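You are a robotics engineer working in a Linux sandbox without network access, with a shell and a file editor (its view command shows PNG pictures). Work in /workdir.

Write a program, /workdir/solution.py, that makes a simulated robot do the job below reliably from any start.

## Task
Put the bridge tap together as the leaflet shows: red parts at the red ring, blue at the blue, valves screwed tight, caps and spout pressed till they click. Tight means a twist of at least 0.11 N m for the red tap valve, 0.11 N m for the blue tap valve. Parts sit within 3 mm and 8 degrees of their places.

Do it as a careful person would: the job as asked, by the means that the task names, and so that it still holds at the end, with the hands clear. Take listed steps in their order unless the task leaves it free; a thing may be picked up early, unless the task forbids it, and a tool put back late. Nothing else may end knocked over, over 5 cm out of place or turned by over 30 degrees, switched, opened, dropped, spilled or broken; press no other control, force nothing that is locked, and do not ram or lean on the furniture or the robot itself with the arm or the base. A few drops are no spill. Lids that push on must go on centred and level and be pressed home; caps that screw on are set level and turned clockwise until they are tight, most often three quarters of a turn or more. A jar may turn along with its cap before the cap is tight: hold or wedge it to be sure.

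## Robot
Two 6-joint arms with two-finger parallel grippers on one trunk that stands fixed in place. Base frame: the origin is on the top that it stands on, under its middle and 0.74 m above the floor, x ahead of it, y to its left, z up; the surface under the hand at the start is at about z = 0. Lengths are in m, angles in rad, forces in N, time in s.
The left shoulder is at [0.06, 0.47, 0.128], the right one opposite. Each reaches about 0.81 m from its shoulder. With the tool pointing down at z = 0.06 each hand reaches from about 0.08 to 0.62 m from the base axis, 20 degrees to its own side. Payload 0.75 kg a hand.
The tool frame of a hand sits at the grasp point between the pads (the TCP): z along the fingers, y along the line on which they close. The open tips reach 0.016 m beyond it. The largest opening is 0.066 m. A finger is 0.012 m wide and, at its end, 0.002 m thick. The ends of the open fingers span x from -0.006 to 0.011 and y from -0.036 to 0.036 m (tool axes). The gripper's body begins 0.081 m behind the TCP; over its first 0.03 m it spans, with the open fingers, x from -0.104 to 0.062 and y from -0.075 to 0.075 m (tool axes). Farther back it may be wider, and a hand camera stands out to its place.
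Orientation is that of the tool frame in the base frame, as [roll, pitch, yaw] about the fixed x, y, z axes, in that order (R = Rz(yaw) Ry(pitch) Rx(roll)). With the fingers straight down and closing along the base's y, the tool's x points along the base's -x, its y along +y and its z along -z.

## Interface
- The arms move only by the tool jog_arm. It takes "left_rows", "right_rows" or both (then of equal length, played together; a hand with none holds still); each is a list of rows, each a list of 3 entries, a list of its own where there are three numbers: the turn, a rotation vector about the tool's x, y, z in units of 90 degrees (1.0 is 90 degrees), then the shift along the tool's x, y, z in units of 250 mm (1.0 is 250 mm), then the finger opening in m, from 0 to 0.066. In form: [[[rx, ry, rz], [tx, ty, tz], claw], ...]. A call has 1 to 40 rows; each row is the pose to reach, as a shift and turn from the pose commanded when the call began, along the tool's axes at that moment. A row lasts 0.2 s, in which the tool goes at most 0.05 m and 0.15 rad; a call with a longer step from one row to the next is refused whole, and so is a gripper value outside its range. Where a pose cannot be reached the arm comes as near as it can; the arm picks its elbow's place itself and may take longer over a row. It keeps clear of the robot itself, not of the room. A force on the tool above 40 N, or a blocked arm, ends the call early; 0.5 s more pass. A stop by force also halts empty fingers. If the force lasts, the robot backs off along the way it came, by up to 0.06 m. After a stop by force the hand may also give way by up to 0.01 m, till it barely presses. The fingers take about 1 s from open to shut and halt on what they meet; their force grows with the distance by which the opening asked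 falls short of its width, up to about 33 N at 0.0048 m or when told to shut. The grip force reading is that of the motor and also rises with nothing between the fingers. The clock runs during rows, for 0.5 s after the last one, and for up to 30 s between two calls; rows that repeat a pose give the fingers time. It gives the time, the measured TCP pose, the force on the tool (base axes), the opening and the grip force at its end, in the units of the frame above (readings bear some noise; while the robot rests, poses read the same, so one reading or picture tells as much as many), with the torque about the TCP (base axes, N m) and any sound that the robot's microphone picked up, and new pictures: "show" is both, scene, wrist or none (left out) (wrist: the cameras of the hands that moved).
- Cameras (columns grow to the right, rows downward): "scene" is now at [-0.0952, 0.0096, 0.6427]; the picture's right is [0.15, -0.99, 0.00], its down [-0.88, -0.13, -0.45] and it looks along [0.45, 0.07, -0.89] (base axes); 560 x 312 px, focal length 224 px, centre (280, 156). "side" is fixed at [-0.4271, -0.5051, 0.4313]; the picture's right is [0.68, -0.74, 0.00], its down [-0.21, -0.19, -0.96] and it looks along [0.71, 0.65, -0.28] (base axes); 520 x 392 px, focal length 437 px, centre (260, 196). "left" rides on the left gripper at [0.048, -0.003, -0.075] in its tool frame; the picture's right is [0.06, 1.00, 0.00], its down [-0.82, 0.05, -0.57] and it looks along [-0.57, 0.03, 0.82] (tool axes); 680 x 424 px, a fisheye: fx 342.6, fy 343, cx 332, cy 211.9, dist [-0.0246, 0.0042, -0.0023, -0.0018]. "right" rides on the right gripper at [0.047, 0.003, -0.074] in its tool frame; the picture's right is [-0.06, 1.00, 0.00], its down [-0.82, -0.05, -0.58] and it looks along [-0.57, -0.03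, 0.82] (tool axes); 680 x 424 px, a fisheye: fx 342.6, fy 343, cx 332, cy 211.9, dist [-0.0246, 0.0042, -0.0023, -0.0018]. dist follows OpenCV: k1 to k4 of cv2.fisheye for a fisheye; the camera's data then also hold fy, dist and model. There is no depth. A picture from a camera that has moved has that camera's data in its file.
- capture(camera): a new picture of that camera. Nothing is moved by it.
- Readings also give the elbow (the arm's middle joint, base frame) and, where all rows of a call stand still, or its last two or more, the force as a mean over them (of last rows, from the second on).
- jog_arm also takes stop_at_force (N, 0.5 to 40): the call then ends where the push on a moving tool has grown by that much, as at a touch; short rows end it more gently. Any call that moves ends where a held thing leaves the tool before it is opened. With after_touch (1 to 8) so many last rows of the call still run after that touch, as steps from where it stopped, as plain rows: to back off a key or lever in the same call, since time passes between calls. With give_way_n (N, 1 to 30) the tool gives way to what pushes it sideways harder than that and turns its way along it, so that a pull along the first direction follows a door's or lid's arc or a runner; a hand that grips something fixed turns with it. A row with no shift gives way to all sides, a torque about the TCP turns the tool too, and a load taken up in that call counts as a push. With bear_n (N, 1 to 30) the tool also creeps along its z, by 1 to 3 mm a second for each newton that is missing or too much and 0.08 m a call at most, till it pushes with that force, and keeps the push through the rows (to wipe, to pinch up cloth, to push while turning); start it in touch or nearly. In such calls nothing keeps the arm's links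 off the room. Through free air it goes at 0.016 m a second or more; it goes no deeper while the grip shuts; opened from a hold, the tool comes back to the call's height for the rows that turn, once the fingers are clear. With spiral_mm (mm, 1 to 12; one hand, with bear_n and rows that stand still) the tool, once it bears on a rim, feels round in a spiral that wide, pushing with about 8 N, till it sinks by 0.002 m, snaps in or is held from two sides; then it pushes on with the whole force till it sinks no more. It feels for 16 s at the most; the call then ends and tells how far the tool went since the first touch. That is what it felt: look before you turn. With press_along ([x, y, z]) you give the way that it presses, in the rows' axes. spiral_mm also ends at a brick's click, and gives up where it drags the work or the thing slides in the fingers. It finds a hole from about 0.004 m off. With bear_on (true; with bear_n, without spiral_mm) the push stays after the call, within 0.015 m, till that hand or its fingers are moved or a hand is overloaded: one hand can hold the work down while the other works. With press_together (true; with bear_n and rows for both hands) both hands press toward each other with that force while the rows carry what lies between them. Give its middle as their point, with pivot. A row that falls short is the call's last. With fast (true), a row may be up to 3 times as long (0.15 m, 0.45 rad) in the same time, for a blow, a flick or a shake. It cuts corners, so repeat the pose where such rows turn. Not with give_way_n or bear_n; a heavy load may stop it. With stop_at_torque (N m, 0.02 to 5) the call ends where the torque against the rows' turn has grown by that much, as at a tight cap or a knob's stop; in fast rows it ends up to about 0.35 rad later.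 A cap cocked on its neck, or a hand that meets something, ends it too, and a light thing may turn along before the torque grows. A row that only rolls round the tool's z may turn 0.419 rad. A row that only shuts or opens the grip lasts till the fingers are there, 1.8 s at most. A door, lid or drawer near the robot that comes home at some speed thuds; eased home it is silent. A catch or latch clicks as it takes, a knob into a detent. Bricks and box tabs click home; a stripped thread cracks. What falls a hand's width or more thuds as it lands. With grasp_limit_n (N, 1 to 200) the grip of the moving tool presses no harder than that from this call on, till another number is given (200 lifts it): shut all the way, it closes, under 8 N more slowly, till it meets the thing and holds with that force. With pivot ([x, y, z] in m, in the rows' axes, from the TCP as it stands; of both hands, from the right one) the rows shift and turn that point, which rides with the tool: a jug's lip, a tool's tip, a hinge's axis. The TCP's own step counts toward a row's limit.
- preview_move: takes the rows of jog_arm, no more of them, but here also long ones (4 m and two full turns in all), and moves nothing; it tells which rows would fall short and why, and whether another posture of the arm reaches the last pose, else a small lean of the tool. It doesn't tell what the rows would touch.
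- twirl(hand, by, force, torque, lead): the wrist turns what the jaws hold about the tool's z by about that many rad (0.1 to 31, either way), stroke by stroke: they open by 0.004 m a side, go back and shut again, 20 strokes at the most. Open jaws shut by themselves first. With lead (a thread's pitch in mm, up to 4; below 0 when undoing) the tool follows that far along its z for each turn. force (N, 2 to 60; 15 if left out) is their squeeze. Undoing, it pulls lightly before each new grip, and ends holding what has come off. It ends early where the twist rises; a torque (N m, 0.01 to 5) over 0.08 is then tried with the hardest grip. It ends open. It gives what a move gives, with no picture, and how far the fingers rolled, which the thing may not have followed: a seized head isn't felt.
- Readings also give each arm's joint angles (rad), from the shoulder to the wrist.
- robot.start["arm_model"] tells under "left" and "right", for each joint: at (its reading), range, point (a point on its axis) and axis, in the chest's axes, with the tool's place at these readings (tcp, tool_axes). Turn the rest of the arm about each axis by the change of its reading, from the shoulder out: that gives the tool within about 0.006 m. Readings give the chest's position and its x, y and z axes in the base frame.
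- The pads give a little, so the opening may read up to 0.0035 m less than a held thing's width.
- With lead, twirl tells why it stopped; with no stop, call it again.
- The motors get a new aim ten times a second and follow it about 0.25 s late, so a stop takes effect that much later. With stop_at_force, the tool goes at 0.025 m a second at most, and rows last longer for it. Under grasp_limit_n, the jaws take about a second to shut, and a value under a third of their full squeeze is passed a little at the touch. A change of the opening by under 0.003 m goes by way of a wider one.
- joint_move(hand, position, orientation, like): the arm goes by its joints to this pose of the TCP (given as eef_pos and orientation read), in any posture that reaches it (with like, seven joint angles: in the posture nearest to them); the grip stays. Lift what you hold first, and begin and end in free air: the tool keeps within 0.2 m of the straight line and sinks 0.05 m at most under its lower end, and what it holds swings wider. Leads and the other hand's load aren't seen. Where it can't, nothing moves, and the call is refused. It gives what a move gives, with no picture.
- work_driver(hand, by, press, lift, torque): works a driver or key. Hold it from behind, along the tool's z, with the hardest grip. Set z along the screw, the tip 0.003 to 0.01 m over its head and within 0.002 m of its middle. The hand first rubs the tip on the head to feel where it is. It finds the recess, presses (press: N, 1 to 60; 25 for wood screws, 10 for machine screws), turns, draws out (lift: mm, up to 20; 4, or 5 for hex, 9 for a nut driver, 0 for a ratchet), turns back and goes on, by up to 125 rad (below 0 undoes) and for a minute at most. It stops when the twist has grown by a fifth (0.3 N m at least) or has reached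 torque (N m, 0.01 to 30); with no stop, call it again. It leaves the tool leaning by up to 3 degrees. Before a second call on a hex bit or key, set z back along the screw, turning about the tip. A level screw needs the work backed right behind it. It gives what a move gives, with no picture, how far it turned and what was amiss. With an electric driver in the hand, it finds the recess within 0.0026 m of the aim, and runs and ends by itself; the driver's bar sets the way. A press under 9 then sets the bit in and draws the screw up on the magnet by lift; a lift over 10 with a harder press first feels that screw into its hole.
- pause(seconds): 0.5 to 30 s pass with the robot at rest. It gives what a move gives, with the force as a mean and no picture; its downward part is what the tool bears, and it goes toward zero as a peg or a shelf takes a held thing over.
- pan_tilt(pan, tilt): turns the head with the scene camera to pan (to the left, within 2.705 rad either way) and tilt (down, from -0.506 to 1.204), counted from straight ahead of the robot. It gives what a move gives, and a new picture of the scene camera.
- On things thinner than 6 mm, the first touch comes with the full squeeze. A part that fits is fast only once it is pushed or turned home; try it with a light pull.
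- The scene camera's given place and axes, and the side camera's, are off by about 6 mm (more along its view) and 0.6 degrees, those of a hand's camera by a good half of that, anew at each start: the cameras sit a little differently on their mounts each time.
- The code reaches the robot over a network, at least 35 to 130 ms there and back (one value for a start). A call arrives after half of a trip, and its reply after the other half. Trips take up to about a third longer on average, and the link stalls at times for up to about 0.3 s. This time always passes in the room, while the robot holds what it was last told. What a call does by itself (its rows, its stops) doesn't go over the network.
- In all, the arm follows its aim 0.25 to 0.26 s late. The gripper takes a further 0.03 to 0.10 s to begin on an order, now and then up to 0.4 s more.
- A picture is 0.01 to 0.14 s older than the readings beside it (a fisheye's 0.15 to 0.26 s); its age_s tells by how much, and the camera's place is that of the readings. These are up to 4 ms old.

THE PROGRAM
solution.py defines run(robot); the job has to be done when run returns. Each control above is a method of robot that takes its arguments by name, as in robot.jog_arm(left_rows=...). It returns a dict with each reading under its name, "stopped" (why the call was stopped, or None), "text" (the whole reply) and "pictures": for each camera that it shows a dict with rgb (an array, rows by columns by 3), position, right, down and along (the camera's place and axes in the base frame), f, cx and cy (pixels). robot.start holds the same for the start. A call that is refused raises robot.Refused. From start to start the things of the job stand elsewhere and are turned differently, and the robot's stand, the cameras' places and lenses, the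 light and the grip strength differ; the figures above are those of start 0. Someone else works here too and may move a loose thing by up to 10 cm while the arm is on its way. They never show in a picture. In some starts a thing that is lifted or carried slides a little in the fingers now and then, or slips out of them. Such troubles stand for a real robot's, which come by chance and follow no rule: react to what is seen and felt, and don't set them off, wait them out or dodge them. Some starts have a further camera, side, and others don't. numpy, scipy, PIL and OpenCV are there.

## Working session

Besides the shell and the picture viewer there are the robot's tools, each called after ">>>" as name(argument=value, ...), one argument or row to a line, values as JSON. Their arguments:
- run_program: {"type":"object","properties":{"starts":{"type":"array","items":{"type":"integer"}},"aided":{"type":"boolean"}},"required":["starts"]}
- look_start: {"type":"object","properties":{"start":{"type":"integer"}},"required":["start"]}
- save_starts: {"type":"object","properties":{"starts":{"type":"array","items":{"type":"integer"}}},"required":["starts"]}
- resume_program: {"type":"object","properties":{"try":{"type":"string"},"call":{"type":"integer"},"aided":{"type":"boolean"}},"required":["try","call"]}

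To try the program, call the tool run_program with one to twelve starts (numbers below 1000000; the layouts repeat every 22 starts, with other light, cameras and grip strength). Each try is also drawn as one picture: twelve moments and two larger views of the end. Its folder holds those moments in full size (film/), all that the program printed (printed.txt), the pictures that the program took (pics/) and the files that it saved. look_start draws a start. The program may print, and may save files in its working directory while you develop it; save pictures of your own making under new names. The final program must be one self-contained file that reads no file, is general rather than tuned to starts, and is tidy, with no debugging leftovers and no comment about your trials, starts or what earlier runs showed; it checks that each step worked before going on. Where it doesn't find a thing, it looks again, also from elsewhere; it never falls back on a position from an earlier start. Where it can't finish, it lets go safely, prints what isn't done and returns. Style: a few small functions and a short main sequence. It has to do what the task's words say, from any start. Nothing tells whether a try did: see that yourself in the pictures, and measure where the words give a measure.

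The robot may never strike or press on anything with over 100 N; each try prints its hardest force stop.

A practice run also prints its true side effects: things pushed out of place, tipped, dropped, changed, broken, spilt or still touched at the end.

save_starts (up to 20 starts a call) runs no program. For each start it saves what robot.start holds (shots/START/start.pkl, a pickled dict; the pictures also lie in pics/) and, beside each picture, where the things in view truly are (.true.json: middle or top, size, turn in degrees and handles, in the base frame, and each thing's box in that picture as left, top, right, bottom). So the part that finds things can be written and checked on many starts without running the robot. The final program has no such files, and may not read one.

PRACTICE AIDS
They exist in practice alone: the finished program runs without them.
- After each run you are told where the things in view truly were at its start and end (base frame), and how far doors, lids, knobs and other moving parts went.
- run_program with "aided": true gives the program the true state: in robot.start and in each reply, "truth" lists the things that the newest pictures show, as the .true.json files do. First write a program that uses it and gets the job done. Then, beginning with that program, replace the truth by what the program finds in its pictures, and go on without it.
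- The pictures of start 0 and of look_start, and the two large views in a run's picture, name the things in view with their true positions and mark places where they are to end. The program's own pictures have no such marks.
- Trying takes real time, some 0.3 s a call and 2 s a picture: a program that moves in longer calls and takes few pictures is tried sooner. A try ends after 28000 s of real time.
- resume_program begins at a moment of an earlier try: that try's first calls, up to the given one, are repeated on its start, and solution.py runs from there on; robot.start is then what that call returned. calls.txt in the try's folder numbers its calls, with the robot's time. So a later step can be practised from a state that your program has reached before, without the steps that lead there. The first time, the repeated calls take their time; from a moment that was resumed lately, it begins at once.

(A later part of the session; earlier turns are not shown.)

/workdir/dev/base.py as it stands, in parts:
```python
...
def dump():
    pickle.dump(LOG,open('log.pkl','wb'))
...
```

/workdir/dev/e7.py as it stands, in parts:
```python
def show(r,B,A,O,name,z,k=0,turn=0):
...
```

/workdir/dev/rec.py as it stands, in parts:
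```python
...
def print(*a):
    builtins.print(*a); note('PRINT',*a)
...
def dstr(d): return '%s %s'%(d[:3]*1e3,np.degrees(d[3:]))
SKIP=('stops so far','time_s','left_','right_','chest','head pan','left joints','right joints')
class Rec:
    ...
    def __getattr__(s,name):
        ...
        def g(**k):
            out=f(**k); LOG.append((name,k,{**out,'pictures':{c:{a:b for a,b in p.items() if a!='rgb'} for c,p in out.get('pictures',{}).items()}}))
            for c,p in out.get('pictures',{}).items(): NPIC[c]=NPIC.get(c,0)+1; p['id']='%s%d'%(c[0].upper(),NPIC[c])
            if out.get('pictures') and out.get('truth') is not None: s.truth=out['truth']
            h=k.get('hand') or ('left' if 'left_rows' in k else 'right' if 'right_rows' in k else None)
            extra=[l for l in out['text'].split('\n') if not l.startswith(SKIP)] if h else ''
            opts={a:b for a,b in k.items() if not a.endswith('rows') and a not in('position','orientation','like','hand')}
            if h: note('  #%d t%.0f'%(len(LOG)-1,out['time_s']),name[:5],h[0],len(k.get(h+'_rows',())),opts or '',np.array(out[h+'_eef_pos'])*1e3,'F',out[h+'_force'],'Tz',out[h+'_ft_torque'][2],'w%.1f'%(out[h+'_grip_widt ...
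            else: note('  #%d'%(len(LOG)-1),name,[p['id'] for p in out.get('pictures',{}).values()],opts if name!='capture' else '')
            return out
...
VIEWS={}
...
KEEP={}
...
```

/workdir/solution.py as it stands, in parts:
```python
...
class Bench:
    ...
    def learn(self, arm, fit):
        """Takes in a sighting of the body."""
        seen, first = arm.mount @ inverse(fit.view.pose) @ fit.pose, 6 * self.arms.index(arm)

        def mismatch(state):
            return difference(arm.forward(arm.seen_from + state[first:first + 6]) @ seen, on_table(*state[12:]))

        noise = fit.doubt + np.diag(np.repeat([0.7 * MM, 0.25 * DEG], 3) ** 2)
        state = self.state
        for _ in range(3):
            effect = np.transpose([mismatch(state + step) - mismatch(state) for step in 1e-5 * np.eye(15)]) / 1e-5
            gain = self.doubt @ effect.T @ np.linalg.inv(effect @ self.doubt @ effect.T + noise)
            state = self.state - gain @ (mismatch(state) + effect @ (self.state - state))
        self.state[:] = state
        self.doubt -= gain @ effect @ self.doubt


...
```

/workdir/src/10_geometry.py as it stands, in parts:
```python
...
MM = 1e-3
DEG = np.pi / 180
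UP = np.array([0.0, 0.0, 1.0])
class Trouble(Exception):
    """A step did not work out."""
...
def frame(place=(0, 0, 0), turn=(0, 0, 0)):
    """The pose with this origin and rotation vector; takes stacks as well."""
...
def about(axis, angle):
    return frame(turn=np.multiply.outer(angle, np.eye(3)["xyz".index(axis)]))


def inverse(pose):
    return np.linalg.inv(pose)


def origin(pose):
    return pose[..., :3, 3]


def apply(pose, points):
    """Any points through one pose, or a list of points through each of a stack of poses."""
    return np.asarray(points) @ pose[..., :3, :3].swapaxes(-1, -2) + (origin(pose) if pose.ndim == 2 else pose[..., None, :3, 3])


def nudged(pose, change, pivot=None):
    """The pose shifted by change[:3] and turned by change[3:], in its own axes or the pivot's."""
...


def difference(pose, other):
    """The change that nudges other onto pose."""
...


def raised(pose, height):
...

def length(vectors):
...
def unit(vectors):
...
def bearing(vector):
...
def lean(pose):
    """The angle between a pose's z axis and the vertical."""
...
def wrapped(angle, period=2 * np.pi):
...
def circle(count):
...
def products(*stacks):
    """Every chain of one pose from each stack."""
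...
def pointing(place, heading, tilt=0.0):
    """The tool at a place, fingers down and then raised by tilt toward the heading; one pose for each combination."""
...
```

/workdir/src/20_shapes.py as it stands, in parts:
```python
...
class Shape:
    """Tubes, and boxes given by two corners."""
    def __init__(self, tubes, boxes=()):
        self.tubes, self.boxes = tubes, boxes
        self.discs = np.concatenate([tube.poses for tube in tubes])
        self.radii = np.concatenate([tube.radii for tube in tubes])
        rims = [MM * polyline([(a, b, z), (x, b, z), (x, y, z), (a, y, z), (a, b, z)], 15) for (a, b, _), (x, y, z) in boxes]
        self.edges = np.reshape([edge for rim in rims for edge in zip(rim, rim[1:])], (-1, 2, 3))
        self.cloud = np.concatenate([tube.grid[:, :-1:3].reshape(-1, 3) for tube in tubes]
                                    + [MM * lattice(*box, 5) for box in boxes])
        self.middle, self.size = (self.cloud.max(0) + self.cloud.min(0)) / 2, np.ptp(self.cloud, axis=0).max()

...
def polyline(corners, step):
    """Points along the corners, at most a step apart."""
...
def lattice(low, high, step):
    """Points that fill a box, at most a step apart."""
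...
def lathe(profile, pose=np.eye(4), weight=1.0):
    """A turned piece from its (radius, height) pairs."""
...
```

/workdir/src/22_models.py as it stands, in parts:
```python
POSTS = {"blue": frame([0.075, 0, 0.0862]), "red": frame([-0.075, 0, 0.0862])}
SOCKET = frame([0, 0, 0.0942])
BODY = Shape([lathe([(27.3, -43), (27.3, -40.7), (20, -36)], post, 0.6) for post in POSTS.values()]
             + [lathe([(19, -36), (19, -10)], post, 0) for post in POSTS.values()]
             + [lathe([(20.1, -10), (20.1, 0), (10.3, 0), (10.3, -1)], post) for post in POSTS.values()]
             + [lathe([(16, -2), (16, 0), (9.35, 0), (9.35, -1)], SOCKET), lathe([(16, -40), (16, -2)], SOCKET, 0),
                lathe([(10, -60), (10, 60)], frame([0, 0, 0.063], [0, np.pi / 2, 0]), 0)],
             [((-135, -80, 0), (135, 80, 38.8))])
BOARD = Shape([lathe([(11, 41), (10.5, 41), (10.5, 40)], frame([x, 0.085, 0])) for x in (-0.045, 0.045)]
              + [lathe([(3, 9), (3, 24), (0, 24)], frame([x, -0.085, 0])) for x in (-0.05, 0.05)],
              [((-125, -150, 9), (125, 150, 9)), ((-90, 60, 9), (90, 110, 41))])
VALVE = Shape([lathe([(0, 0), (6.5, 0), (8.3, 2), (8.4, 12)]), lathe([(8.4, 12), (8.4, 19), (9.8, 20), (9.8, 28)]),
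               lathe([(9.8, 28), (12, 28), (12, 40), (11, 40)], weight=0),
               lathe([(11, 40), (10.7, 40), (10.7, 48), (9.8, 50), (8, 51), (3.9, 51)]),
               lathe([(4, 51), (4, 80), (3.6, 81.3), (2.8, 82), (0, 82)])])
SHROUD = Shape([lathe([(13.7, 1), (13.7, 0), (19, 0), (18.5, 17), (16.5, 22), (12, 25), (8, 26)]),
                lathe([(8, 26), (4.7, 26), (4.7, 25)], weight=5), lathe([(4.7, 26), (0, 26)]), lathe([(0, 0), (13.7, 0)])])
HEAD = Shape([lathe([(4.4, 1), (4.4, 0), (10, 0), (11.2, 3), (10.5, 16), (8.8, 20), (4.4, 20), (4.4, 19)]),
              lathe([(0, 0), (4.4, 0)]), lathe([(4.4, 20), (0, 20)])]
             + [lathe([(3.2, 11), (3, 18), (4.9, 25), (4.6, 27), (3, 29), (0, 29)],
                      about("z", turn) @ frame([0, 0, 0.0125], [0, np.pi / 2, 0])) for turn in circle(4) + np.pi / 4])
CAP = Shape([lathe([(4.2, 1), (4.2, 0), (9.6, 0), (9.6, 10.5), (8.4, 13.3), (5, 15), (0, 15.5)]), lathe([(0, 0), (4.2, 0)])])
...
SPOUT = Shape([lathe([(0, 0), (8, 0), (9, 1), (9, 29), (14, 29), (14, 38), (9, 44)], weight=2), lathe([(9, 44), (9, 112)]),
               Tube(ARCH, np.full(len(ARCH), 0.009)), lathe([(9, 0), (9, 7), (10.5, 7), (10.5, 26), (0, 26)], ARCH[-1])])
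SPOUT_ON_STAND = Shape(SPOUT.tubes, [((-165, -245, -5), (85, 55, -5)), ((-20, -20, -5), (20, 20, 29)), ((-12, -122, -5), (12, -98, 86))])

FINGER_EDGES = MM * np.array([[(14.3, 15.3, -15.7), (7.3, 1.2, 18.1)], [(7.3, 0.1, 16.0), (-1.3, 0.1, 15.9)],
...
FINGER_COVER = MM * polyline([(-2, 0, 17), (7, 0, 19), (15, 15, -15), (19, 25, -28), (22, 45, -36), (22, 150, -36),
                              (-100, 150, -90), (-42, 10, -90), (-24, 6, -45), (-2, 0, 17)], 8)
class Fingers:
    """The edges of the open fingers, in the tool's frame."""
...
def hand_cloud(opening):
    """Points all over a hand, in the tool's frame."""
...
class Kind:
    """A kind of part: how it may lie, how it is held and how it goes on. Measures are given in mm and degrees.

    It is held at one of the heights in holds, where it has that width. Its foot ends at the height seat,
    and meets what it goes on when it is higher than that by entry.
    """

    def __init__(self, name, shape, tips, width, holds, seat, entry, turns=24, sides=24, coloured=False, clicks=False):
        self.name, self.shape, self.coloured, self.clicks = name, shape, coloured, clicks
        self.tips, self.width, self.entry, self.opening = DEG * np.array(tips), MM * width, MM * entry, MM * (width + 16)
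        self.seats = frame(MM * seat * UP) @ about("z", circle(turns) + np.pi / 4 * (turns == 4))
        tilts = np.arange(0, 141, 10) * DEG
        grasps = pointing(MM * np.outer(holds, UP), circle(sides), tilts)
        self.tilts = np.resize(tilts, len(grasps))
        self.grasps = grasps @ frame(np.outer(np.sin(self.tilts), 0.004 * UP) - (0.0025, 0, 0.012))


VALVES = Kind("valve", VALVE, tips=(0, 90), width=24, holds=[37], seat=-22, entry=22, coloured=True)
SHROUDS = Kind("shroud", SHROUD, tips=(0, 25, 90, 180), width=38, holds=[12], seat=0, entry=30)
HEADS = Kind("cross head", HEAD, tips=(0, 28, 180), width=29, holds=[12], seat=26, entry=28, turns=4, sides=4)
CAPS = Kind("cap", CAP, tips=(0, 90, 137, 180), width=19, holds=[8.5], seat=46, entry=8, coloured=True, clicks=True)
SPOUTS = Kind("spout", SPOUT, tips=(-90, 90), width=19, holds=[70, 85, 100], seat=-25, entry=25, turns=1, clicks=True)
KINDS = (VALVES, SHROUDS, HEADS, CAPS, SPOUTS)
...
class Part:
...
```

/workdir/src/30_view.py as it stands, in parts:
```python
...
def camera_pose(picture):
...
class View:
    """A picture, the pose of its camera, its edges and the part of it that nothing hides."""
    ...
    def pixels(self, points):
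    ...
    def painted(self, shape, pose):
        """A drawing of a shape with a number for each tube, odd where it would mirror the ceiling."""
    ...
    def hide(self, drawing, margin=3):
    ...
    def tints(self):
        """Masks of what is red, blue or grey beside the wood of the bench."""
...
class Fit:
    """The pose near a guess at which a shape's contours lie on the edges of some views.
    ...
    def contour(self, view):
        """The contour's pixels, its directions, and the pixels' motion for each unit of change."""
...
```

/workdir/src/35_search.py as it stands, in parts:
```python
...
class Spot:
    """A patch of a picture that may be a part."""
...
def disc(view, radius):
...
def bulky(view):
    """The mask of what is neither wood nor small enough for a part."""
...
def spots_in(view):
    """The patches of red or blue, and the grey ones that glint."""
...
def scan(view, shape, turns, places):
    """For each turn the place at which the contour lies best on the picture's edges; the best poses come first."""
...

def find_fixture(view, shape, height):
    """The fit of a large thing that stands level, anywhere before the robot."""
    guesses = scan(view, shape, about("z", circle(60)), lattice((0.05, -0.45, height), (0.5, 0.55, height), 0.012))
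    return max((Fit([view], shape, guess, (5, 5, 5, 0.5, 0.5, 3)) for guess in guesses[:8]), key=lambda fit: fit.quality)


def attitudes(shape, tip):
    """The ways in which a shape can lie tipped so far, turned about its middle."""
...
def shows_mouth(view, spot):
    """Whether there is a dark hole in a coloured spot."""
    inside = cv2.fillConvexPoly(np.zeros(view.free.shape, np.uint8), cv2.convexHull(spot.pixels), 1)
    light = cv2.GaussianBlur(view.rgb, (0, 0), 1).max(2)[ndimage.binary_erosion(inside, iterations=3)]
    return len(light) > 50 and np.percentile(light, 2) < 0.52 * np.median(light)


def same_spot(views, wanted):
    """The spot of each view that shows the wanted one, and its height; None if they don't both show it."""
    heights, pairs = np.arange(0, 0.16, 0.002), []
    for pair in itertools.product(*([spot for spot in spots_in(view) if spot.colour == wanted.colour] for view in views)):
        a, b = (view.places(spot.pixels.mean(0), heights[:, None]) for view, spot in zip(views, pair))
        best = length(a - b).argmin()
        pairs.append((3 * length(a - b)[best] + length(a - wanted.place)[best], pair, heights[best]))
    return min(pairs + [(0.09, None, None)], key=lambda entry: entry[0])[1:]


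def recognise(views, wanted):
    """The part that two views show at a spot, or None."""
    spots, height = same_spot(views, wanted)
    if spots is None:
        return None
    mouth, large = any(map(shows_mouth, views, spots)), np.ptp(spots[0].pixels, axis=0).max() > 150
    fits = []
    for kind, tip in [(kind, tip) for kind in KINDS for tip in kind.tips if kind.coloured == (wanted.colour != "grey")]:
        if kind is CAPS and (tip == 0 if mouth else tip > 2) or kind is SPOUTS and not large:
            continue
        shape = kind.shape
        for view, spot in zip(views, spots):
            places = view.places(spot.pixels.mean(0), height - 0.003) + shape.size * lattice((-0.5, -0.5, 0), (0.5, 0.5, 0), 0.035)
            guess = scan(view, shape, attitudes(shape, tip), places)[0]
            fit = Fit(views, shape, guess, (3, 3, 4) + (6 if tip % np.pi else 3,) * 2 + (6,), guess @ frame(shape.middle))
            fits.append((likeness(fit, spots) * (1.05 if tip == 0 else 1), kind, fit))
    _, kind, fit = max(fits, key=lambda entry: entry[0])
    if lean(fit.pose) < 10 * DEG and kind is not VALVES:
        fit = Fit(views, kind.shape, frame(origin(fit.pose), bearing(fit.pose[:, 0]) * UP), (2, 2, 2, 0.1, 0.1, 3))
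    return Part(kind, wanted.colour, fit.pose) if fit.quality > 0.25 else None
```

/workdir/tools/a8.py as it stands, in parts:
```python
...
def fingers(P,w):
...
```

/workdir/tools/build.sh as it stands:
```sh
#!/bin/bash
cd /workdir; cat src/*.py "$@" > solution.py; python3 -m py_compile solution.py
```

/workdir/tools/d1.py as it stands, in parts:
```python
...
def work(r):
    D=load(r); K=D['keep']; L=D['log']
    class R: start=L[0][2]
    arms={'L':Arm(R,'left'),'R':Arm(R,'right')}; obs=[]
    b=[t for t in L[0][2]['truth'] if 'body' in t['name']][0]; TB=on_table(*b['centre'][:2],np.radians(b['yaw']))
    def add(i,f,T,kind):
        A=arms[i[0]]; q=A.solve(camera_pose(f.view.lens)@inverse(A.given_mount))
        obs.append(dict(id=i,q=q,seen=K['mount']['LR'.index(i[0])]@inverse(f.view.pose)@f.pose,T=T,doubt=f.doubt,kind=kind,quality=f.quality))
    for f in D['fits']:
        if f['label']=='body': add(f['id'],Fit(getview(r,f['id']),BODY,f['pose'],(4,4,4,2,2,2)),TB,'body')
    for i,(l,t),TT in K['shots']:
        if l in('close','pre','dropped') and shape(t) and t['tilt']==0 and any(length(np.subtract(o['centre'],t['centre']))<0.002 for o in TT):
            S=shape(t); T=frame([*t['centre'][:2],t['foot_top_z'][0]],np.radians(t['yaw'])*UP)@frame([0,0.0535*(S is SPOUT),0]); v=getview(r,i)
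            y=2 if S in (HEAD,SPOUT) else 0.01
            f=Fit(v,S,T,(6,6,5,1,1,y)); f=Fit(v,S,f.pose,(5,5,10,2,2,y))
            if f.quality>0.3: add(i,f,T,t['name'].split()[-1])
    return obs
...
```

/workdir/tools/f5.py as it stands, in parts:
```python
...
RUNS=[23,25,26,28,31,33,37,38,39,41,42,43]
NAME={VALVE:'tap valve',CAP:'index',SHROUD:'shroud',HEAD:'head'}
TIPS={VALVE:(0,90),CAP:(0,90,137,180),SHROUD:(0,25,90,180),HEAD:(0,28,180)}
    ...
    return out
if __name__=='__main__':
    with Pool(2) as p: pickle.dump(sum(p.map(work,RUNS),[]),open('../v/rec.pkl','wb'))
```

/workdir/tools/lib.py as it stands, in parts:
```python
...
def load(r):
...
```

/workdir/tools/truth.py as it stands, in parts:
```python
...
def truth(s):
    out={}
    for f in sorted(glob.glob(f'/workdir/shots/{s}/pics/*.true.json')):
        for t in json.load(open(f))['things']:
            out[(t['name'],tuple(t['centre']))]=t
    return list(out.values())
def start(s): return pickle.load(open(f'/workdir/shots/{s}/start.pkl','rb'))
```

```bash
cd /workdir/tools; export OMP_NUM_THREADS=1; python3 - <<'E'
s=open('f8.py').read()
a=s.index("            light =")
s=s[:a]+'''            light = cv2.GaussianBlur(v.rgb, (0, 0), 1).max(2)*inside
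            print('%s%d:%.2f'%(t['name'][0],t['tilt'],(cv2.morphologyEx(light,cv2.MORPH_BLACKHAT,disc(v,.007))/(light+.1))[ndimage.binary_erosion(inside, iterations=3)].max()),end=' ')
'''
open('f8.py','w').write(s)
E
python3 f8.py; python3 - <<'E'
from lib import *
L=load(23)['log']; print(L[5][2].keys()); print(L[5][2]['text'])
E
```

```text
r0:0.06 b0:0.04 b0:0.06 r0:0.07 r180:6.32 r0:0.08 b0:0.03 r0:0.04 b0:0.02 r0:0.05 r0:0.03 b0:0.01 r90:0.02 r0:0.07 b0:0.02 r0:0.07 none 37 R8
r180:6.28 b0:0.05 r0:0.02 r137:3.25 b0:0.01 r0:0.06 r0:0.03 r0:0.05 b137:1.54 r180:4.05 b0:0.05 r0:0.05 r90:0.01 r0:0.08 b0:0.03 r90:0.05 dict_keys(['stopped', 'text', 'time_s', 'left_eef_pos', 'left_orientation', 'left_force', 'left_ft_torque', 'left_grip_width', 'left_gripper_force', 'left_joint angles', 'left_elbow', 'right_eef_pos', 'right_orientation', 'right_force', 'right_ft_torque', 'right_grip_width', 'right_gripper_force', 'right_joint angles', 'right_elbow', 'chest position', 'chest axes', 'head pan, tilt', 'truth', 'pictures'])
time_s: 7.6
left_eef_pos: [0.3173, 0.4697, 0.301]
left_orientation: [-3.14, 0.003, 3.14]
left_force: [8.3, -0.7, 6.7]
left_ft_torque: [0.07, 0.3, -0.01]
left_grip_width: 0.066
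left_gripper_force: 0.0
left_joint angles: [0.002, -0.311, 0.0, 1.649, 0.002, 1.801, -0.002]
left_elbow: [0.0251, 0.47, 0.4323]
right_eef_pos: [0.3226, -0.1425, 0.2553]
right_orientation: [-3.133, -0.012, -3.137]
right_force: [-0.9, 0.1, -2.5]
right_ft_torque: [0.2, 0.0, 0.04]
right_grip_width: 0.066
right_gripper_force: 0.0
right_joint angles: [0.894, 0.23, 0.0, 1.178, 0.005, 1.747, 0.888]
right_elbow: [0.1389, -0.371, 0.406]
chest position: [-0.0, -0.0001, 0.1278]
chest axes: [[1.0, 0.0, 0.0], [0.0, 1.0, 0.0], [0.0, 0.0, 1.0]]
head pan, tilt: [-0.035, 1.037]
```

```bash
cd /workdir && python3 - <<'E'
p='src/35_search.py'; s=open(p).read()
a=s.index('    light = cv2.GaussianBlur(view.rgb, (0, 0), 1).max(2)['); b=s.index('def same_spot')
s=s[:a]+'''    light = cv2.GaussianBlur(view.rgb, (0, 0), 1).max(2) * inside
    dark = cv2.morphologyEx(light, cv2.MORPH_BLACKHAT, disc(view, 0.007)) > 0.4 * (light + 0.1)
    return (dark & ndimage.binary_erosion(inside, iterations=3)).any()


'''+s[b:]
a=s.index('def same_spot')
s=s[:a]+'''def same_spot(views, wanted):
    """The spot of each view that shows the wanted one, and its place in space; None if they don't both show it."""
    pairs = [(0.1, None, None)]
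    for pair in itertools.product(*([spot for spot in spots_in(view) if spot.colour == wanted.colour] for view in views)):
        a, b = (view.places(spot.pixels.mean(0), np.arange(0, 0.16, 0.002)[:, None]) for view, spot in zip(views, pair))
        best = length(a - b).argmin()
        pairs.append((3 * length(a - b)[best] + length(a - wanted.place)[best], pair, (a + b)[best] / 2))
    return min(pairs, key=lambda entry: entry[0])[1:]


def recognise(views, spots, height):
    """The part that two views show at their spots, or None."""
    colour, mouth, large = spots[0].colour, any(map(shows_mouth, views, spots)), np.ptp(spots[0].pixels, axis=0).max() > 140
    fits = []
    for kind, tip in [(kind, tip) for kind in KINDS for tip in kind.tips if kind.coloured == (colour != "grey")]:
        if kind is CAPS and (tip == 0 if mouth else tip > 2) or kind is SPOUTS and not large:
            continue
        shape = kind.shape
        for view, spot in zip(views, spots):
            places = view.places(spot.pixels.mean(0), height - 0.005) + shape.size * lattice((-0.5, -0.5, 0), (0.5, 0.5, 0), 0.035)
            guess = scan(view, shape, attitudes(shape, tip), places)[0]
            fit = Fit(views, shape, guess, (3, 3, 4) + (6 if tip % np.pi else 3,) * 2 + (6,), guess @ frame(shape.middle))
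            fits.append((likeness(fit, spots) * (1.05 if tip == 0 else 1), kind, fit))
    _, kind, fit = max(fits, key=lambda entry: entry[0])
    if lean(fit.pose) < 10 * DEG and kind is not VALVES:
        fit = Fit(views, kind.shape, frame(origin(fit.pose), bearing(fit.pose[:, 0]) * UP), (2, 2, 2, 0.1, 0.1, 3))
    return Part(kind, colour, fit.pose) if fit.quality > 0.22 else None
'''
open(p,'w').write(s)
p='src/22_models.py'; s=open(p).read()
s=s.replace('''SPOUT_ON_STAND = Shape(SPOUT.tubes, [((-165, -245, -5), (85, 55, -5)), ((-20, -20, -5), (20, 20, 29)), ((-12, -122, -5), (12, -98, 86))])
''','''STAND = Shape([lathe([(10, 29), (9.5, 29), (9.5, 28)])],
              [((-165, -245, -5), (85, 55, -5)), ((-20, -20, -5), (20, 20, 29)), ((-12, -122, -5), (12, -98, 86))])
SPOUT_ON_STAND = Shape(SPOUT.tubes, STAND.boxes)
''')
s=s.replace('''Its foot ends at the height seat,
    and meets what it goes on when it is higher than that by entry.''','''Its foot goes to the height seat; higher by entry
    it meets what it goes on, and higher by lift it is well clear.''')
s=s.replace("seat, entry, turns=24","seat, entry, lift, turns=24").replace('''        self.tips, self.width, self.entry, self.opening = DEG * np.array(tips), MM * width, MM * entry, MM * (width + 16)
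''','''        self.width, self.opening, self.entry, self.lift = MM * np.array([width, width + 16, entry, lift])
        self.tips = DEG * np.array(tips)
''')
for a,b in (('entry=22','42'),('entry=30','68'),('entry=28','42'),('entry=8','23'),('entry=25','42')): s=s.replace(a,a+', lift='+b)
open(p,'w').write(s)
p='src/20_shapes.py'; s=open(p).read()
s=s.replace("[MM * lattice(*box, 5) for box in boxes])","[MM * lattice(low, high, 5) for low, high in boxes if high[2] > low[2]] + rims)")
open(p,'w').write(s)
E
cat > src/40_arm.py <<'E'


# ---------------------------------------------------------------- the arms

UPPER_ARM, FOREARM, HAND, CRANK = 0.30585, 0.3, 0.1997, 0.19595
LOWEST, HIGHEST = np.array([(-2.9, 2.9), (-1.7, 1.15), (0.65, 2.9), (-2.0, 2.0), (0.25, 2.05), (-2.85, 2.85)]).T
PARKED = np.array([0, -0.31, 1.65, 0, 1.8, 0])
OPEN = 0.066


def eased(rows):
    """Shares of a way that takes so many rows at full pace, with a slow start and end."""
    steps = np.r_[0.3, np.ones(int(rows)), 0.5, 0.2, 0.05]
    return np.cumsum(steps) / steps.sum()


class Arm:
    """One arm. Its poses and joints are true ones: the readings with the joints' offsets and the shoulder's shift added."""

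    def __init__(self, robot, name, errors):
        self.robot, self.name, self.reply = robot, name, robot.start
        self.shoulder = np.array([0.06, 0.47 if name == "left" else -0.47, 0.128])
        self.offsets, self.shift, self.slack, self.trim = errors[:6], errors[6:], np.zeros(3), np.zeros(3)
        self.aim, self.sure, self.goal, self.claw = self.read_pose, False, self.joints, OPEN
        self.given_mount = self.mount = inverse(self.read_pose) @ camera_pose(robot.start["pictures"][name])
        self.load = None

    def forward(self, joints):
        waist, lift, bend, twist, pitch, roll = np.moveaxis(joints, -1, 0)
        return (frame(self.shoulder + self.shift) @ about("z", waist) @ about("y", lift + CRANK) @ frame(UPPER_ARM * UP)
                @ about("y", bend - CRANK) @ frame(FOREARM * UP)
                @ about("z", twist) @ about("y", pitch) @ about("z", roll) @ frame(HAND * UP))

    def solve(self, pose):
        """The joints for a pose; where it is too far, those of the stretched arm."""
        wrist = origin(pose) - HAND * pose[..., :3, 2] - self.shoulder - self.shift
        bend = np.arccos(np.clip((length(wrist) ** 2 - UPPER_ARM ** 2 - FOREARM ** 2) / (2 * UPPER_ARM * FOREARM), -1, 1))
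        lift = (np.arctan2(length(wrist[..., :2]), wrist[..., 2])
                - np.arctan2(FOREARM * np.sin(bend), UPPER_ARM + FOREARM * np.cos(bend)))
        hand = about("y", -lift - bend) @ about("z", -bearing(wrist)) @ pose
        return np.stack([bearing(wrist), lift - CRANK, bend + CRANK, bearing(hand[..., 2]), lean(hand),
                         np.arctan2(hand[..., 2, 1], -hand[..., 2, 0])], -1)

    def effort(self, poses):
        """How awkward poses are for this arm: endless beyond its joints' ranges, high where it is stretched."""
        joints = self.solve(poses)
        _, _, bend, twist, _, roll = np.moveaxis(joints, -1, 0)
        effort = (np.maximum(1.5 - bend, 0) / 0.4) ** 2 + 0.5 * twist ** 2 + 0.05 * roll ** 2
        return np.where(((joints > LOWEST) & (joints < HIGHEST)).all(-1), effort, np.inf)

    def reading(self, what):
        return self.reply[f"{self.name}_{what}"]

    @property
    def read_pose(self):
        return frame(self.reading("eef_pos"), Rotation.from_euler("xyz", self.reading("orientation")).as_rotvec())

    @property
    def joints(self):
        return self.solve(frame(self.shift) @ self.read_pose) + self.offsets

    @property
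    def pose(self):
        return self.forward(self.joints)

    @property
    def lag(self):
        return origin(self.pose) - origin(self.forward(self.goal))

    @property
    def cloud(self):
        return hand_cloud(self.claw) if self.load is None else np.r_[hand_cloud(self.load.kind.width), self.load.cloud[::5]]

    def aim_for(self, joints):
        """What to ask for, so that weight and friction leave the arm there; slack is the way each big joint last turned."""
        out = UPPER_ARM * np.sin(joints[1] + CRANK) + FOREARM * np.sin(joints[1] + joints[2])
        sag = 1e-3 * (np.array([0, 43 * out, 8]) - self.slack * (1.2, 31 * out, 7))
        return frame(self.trim - self.shift) @ self.forward(joints - self.offsets - np.r_[sag, 0, 0, 0])

    def follow(self, path, **options):
        """Goes through joint values. Tells whether nothing stopped it."""
        aims = [self.aim]
        for joints in path:
            self.slack = np.clip(self.slack + (joints - self.goal)[:3] / 0.002, -1, 1)
            self.goal = joints
            step = difference(self.aim_for(joints), aims[-1])
            count = int(max(length(step[:3]) / 0.047, length(step[3:]) / 0.145)) + 1
            aims.extend(nudged(aims[-1], np.outer(np.arange(1, count + 1) / count, step)))
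        for first in range(0, len(aims) - 1, 40):
            rows = [[(step[3:] / (np.pi / 2)).tolist(), (step[:3] / 0.25).tolist(), float(self.claw)]
                    for step in difference(np.array(aims[first + 1:first + 41]), aims[first])]
            self.reply = self.robot.jog_arm(**{f"{self.name}_rows": rows}, **options)
            if self.reply["stopped"] or "out of reach" in self.reply["text"]:
                self.aim, self.sure, self.goal, self.trim = self.read_pose, False, self.joints, np.zeros(3)
                return False
        self.aim = aims[-1]
        return True

    def line(self, pose, pace=0.02):
        """Goes straight to a pose, at most pace a row."""
        start = self.forward(self.goal)
        step = difference(pose, start)
        shares = eased(max(length(step[:3]) / pace, length(step[3:]) / 0.1))
        arrived = self.follow(self.solve(nudged(start, np.outer(shares, step))))
        self.check_load()
        if not arrived:
            raise Trouble(f"the {self.name} hand was held up")

    def paced(self, corners):
        """Joint values along straight legs between some, a row apart."""
        path = polyline(corners, 0.05)
        steps = difference(self.forward(path[1:]), self.forward(path[:-1]))
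        rows = np.r_[0, np.cumsum(np.maximum(length(steps[:, :3]) / (0.025 if self.load else 0.04), length(steps[:, 3:]) / 0.13))]
        return np.transpose([np.interp(eased(rows[-1]) * rows[-1], rows, joint) for joint in path.T])

    def correct(self, share=0.7):
        """In free air: from the next move on, makes up for what the tool has come to rest beside its goal."""
        self.trim = self.trim - np.multiply(share, self.lag)

    def reset(self):
        """In free air: gives the robot an aim that is known."""
        self.goal, self.slack, self.trim = self.joints, np.zeros(3), np.zeros(3)
        aim = self.aim_for(self.goal)
        self.reply = self.robot.joint_move(hand=self.name, position=origin(aim).tolist(), like=list(self.reading("joint angles")),
                                           orientation=Rotation.from_matrix(aim[:3, :3]).as_euler("xyz").tolist())
        self.aim, self.sure = aim, True

    def grip(self, opening):
        self.claw = opening
        self.follow([self.goal])
        return self.reading("grip_width")

    def check_load(self):
        if self.load and self.reading("grip_width") < 0.004:
            lost, self.load = self.load, None
            raise Trouble(f"the {lost.kind.name} has left the fingers")

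    def look(self):
        """A new view of the hand's camera, without the fingers."""
        picture = self.robot.capture(camera=self.name)["pictures"][self.name]
        readings = self.solve(frame(self.shift) @ camera_pose(picture) @ inverse(self.given_mount))
        tool = self.forward(readings + self.offsets)
        view = View(picture, tool @ self.mount)
        view.readings, view.tool = readings, tool
        for side in (1, -1):
            corners = view.pixels(apply(tool, (FINGER_COVER + (0, self.reading("grip_width") / 2, 0)) * (1, side, 1)))
            view.hide(cv2.fillPoly(np.zeros(view.free.shape, np.uint8), [corners.astype(np.int32)], 1))
        return view

    def look_at_load(self, spread):
        """Measures how the load sits in the fingers. Gives the view, without the load."""
        view, shape = self.look(), self.load.kind.shape
        fit = max((Fit([view], shape, view.tool @ self.load.pose, np.multiply(spread, doubt), view.tool @ frame(0.01 * UP))
                   for doubt in (1, 3)), key=lambda fit: fit.quality / fit.spread[0] ** 0.15)
        if fit.quality < 0.18:
            raise Trouble(f"the {self.load.kind.name} does not sit right in the fingers")
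        self.load.pose = inverse(view.tool) @ fit.pose
        view.hide(view.painted(shape, fit.pose))
        return view

    def find_mount(self):
        """Measures where the camera sits on the hand by the outline of the open fingers."""
        view = View(self.robot.capture(camera=self.name)["pictures"][self.name], self.given_mount)
        fit = Fit([view], Fingers(self.reading("grip_width")), np.eye(4), (3, 3, 4, 0.3, 0.3, 0.3))
        self.mount = inverse(fit.pose) @ self.given_mount
E
cat > src/50_bench.py <<'E'


# ---------------------------------------------------------------- the bench

ROBOT_BOXES = [((-30, -30, 0), (30, 30, 650)), ((-45, -45, 0), (45, 45, 60)),
               ((0, 410, 0), (120, 530, 150)), ((0, -530, 0), (120, -410, 150))]


def on_table(x, y, yaw):
    return frame([x, y, 0], yaw * UP)


def backed(pose, distance):
    return pose @ frame(np.multiply.outer(distance, -UP))


def cramp(obstacles, poses, cloud, floor):
    """For each pose, a cost that grows as a hand comes near to the obstacles or the floor, and leaps where it would touch."""
    points = apply(poses, cloud)
    gaps = np.minimum(obstacles.query(points, distance_upper_bound=0.035)[0], points[..., 2] - floor + 0.007)
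    room = (gaps - 0.003 - 0.06 * length(cloud[:, ::2] - (0.003, 0.016))).min(-1)
    return 4 * np.maximum(1 - room / 0.009, 0) ** 2 + 20 * (room < 0)


class Bench:
    """The robot and what is known of the table. A Kalman filter holds the arms' errors and the body's place."""

    def __init__(self, robot):
        self.robot = robot
        self.state = np.zeros(21)
        self.doubt = np.diag(np.r_[[0.015, 0.02, 0.02, 0.05, 0.05, 0.05, 0.004, 0.002, 0.005] * 2, 0, 0, 0] ** 2)
        self.arms = [Arm(robot, "left", self.state[:9]), Arm(robot, "right", self.state[9:18])]
        self.tap, self.parts, self.fixtures = BODY, [], {}
        self.walls = np.zeros((0, 3))

    @property
    def body(self):
        return on_table(*self.state[18:])

    def guess_body(self, pose):
        self.state[18:] = *origin(pose)[:2], bearing(pose[:, 0])
        self.doubt[18:], self.doubt[:, 18:] = 0, 0
        self.doubt[18:, 18:] = np.diag([0.01, 0.01, 0.04]) ** 2

    def learn(self, arm, fit):
        """Takes in a sighting of the body."""
        view, first = fit.views[0], 9 * self.arms.index(arm)
        seen = inverse(view.tool) @ fit.pose

        def mismatch(state):
            tool = frame(state[first + 6:first + 9] - arm.shift) @ arm.forward(view.readings + state[first:first + 6])
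            return difference(tool @ seen, on_table(*state[18:]))

        noise = fit.doubt + np.diag(np.repeat([0.7 * MM, 0.25 * DEG], 3) ** 2)
        state = self.state
        for _ in range(3):
            effect = np.transpose([mismatch(state + step) - mismatch(state) for step in 1e-5 * np.eye(21)]) / 1e-5
            gain = self.doubt @ effect.T @ np.linalg.inv(effect @ self.doubt @ effect.T + noise)
            state = self.state - gain @ (mismatch(state) + effect @ (self.state - state))
        self.state[:] = state
        self.doubt -= gain @ effect @ self.doubt

    def nearest_arm(self, place):
        return min(self.arms, key=lambda arm: length(place - arm.shoulder))

    def obstacles(self, above=0.016):
        clouds = [apply(pose, shape.cloud) for shape, pose in {**self.fixtures, self.tap: self.body}.items()]
        points = np.concatenate(clouds + [part.cloud for part in self.parts] + [self.walls]
                                + [MM * lattice(*box, 12) for box in ROBOT_BOXES])
        return KDTree(points[points[:, 2] > above])

    def costs(self, arm, kind, poses, floor=0.0):
        """How hard it is for an arm to take or leave a part with its tool at these poses."""
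        stations = [poses, raised(poses, kind.lift), backed(poses, 0.05)]
        costs = np.mean([arm.effort(station) for station in stations], 0)
        hand, obstacles = hand_cloud(kind.opening), self.obstacles(max(floor + 0.004, 0.016))
        costs[apply(poses, hand[::7])[..., 2].min(-1) < floor - 0.005] = np.inf
        able = np.isfinite(costs)
        costs[able] += np.max([cramp(obstacles, station[able], hand, floor) for station in stations], 0)
        return costs

    def route(self, arm, joints):
        """The shortest of some ways over the things that keeps well clear of them."""
        def exits(end):
            back = arm.solve(backed(arm.forward(end), 0.06))
            return [[end]] + [[end, start, start - np.eye(6)[1] * rise] for start in (end, back) for rise in (0.07, 0.15, 0.3, 0.6)]

        paths = sorted((arm.paced(out + back[::-1]) for out in exits(arm.goal) for back in exits(joints)), key=len)
        obstacles, cloud, costs = self.obstacles(), arm.cloud, []
        for path in paths:
            poses = arm.forward(polyline(path, 0.03))
            near_end = np.min([length(difference(poses, end) * np.repeat([1, 0.1], 3)) for end in poses[[0, -1]]], 0)
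            sunk = raised(poses, -np.minimum(near_end / 4, 0.012))
            costs.append((cramp(obstacles, sunk, cloud, 0.01) * np.minimum(near_end / 0.02, 1)).max() + 0.05 * len(path))
            if min(costs) <= 0.05 * len(path):
                break
        return paths[np.argmin(costs)]

    def go(self, arm, joints):
        for _ in range(3):
            if not arm.sure:
                arm.reset()
            arm.trim = np.zeros(3)
            arrived = arm.follow(self.route(arm, joints))
            arm.check_load()
            if arrived:
                return
        raise Trouble(f"the {arm.name} hand does not get where it should")

    def park(self, but=None):
        for arm in self.arms:
            if arm is not but and not np.allclose(arm.goal, PARKED):
                self.go(arm, PARKED)

    def travel(self, arm, pose):
        self.park(but=arm)
        self.go(arm, arm.solve(pose))

    def look_at(self, arm, place, earlier=(), distance=0.12):
        """A view of a place by an empty hand, from another side than the earlier views."""
        poses = products(pointing(place, circle(20), np.arange(-1, 5) / 4), backed(np.eye(4), distance + np.arange(4) * 0.035))
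        rays, obstacles = origin(poses @ arm.mount) - place, self.obstacles()
        costs = arm.effort(poses) + 2 * cramp(obstacles, raised(poses, -0.01), hand_cloud(OPEN), 0.09)
        costs += length(rays) / 0.03 + ((np.arccos(unit(rays)[:, 2]) - 0.5) / 0.25) ** 2
        costs += 8 * (obstacles.query(place + np.multiply.outer(np.linspace(0.3, 1, 20), rays))[0].min(0) < 0.018)
        for view in earlier:
            costs += 25 * np.maximum(1 - length(unit(rays) - unit(origin(view.pose) - place)) / 0.85, 0) ** 2
        if not np.isfinite(costs.min()):
            raise Trouble("a place is out of the hands' sight")
        arm.claw = OPEN
        self.travel(arm, poses[costs.argmin()])
        return arm.look()

    def look_twice(self, arm, place, distance=0.12):
        first = self.look_at(arm, place, (), distance)
        return [first, self.look_at(arm, place, [first], distance)]
E
cat > src/60_survey.py <<'E'


# ---------------------------------------------------------------- looking the bench over

def get_ready(bench):
    """Lifts the hands out of the scene camera's view and measures their cameras' mounts."""
    for arm in bench.arms:
        arm.reset()
        arm.follow(arm.paced([arm.goal, arm.goal - 0.15 * np.eye(6)[1], PARKED]))
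        arm.find_mount()


def ring_vote(fit):
    """By how many pixels the rings' colours agree with the fitted body's sides."""
    view, vote = fit.views[0], 0
    for (colour, post), other in zip(POSTS.items(), reversed(POSTS)):
        ring = (view.painted(RING, fit.pose @ post) > 0) & (view.free > 0)
        vote += view.tints[colour][ring].sum() - view.tints[other][ring].sum()
    return vote


def measure_body(bench):
    """Both hands look at the body from several sides: that tells its place, its sides and the arms' errors."""
    vote = 0
    for arm in bench.arms:
        views, sightings = [], 0
        while sightings < 4:
            if len(views) == 8:
                raise Trouble("the tap's body is not found")
            views.append(bench.look_at(arm, apply(bench.body, 0.07 * UP), views[-3:], 0.11 if sightings else 0.16))
            spread = (6, 6, 6, 1.5, 1.5, 2) if sightings else (10, 10, 10, 3, 3, 3)
            fit = Fit(views[-1:], bench.tap, bench.body, spread, backed(arm.pose, HAND))
            if fit.quality > 0.33:
                bench.learn(arm, fit)
                sightings, vote = sightings + 1, vote + ring_vote(fit)
    if abs(vote) < 100:
        raise Trouble("the rings' colours can't be told")
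    bench.state[-1] += np.pi * (vote < 0)


def measure_fixture(bench, shape, guess):
    middle = apply(guess, shape.tubes[0].grid.mean((0, 1)))
    views = bench.look_twice(bench.nearest_arm(middle), middle, 0.2)
    return Fit(views, shape, guess, (10, 10, 5, 0.7, 0.7, 2)).pose, views


def spots_left(bench, view):
    """Hides what is known in a view and gives the spots that remain."""
    for shape, pose in [(bench.tap, bench.body)] + [(part.kind.shape, part.pose) for part in bench.parts]:
        view.hide(view.painted(shape, pose), 7)
    return spots_in(view)


def inspect(bench, spots):
    """Looks closely at each spot, and at others that then show beside it, and notes the parts."""
    tried, spots = [], sorted(spots, key=lambda spot: spot.place[1])
    while spots and len(tried) < 40:
        spot = spots.pop(0)
        arm = bench.nearest_arm(spot.place)
        known = [other.place for other in tried if other.colour == spot.colour]
        known += [part.middle for part in bench.parts if part.colour == spot.colour]
        if (any(length(spot.place - place) < 0.02 for place in known) or spot.place[0] < -0.12 or abs(spot.place[1] - 0.03) > 0.63
                or length(spot.place - arm.shoulder) > 0.72):
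            continue
        tried.append(spot)
        views = bench.look_twice(arm, spot.place)
        for view in views:
            spots_left(bench, view)
        pair, place = same_spot(views, spot)
        if pair and length(place - spot.place) > 0.03:
            spots.insert(0, Spot(spot.colour, place))
        elif part := pair and recognise(views, pair, place[2]):
            if all(length(part.middle - other.middle) > 0.015 for other in bench.parts):
                bench.parts.append(part)
                tried[-1] = Spot(spot.colour, part.middle)
            spots += [other for other in spots_left(bench, views[1]) if length(other.place - place) < 0.08]


def survey(bench):
    """Finds everything anew: roughly by the scene camera, then closely by the hands' cameras."""
    bench.park()
    picture = bench.robot.pan_tilt(pan=0, tilt=1.0)["pictures"]["scene"]
    view = View(picture, camera_pose(picture))
    body, board, stand = (find_fixture(view, *what).pose for what in ((bench.tap, 0), (BOARD, 0), (SPOUT_ON_STAND, 0.014)))
    view.hide(view.painted(bench.tap, body), 2)
    bench.parts, bench.fixtures[BOARD] = [], board
    if Fit([view], SPOUT, stand, (2, 2, 2, 0.3, 0.3, 1)).quality > 0.3 and view.tints["grey"][view.painted(SPOUT, stand) > 0].mean() > 0.4:
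        bench.parts, bench.fixtures[STAND] = [Part(SPOUTS, "grey", stand)], stand
        view.hide(view.painted(SPOUT, stand), 2)
    feet = view.places(view.grid[::3, ::3][bulky(view)[::3, ::3]], 0)
    bench.walls = (feet[abs(feet[:, 0] - 0.55) < 0.15, None] + lattice((0, 0, 0), (0, 0, 0.27), 0.012)).reshape(-1, 3)
    moved = difference(body, bench.body)
    if length(moved[:2]) > 0.03 or abs(wrapped(moved[5], np.pi)) > 4 * DEG or not bench.body_seen:
        bench.guess_body(body)
        measure_body(bench)
        bench.body_seen = True
    for spout in bench.parts:
        spout.pose, _ = measure_fixture(bench, SPOUT_ON_STAND, stand)
        bench.fixtures[STAND] = spout.pose
    inspect(bench, spots_in(view))
    bench.fixtures[BOARD], _ = measure_fixture(bench, BOARD, board)


def look_around(bench):
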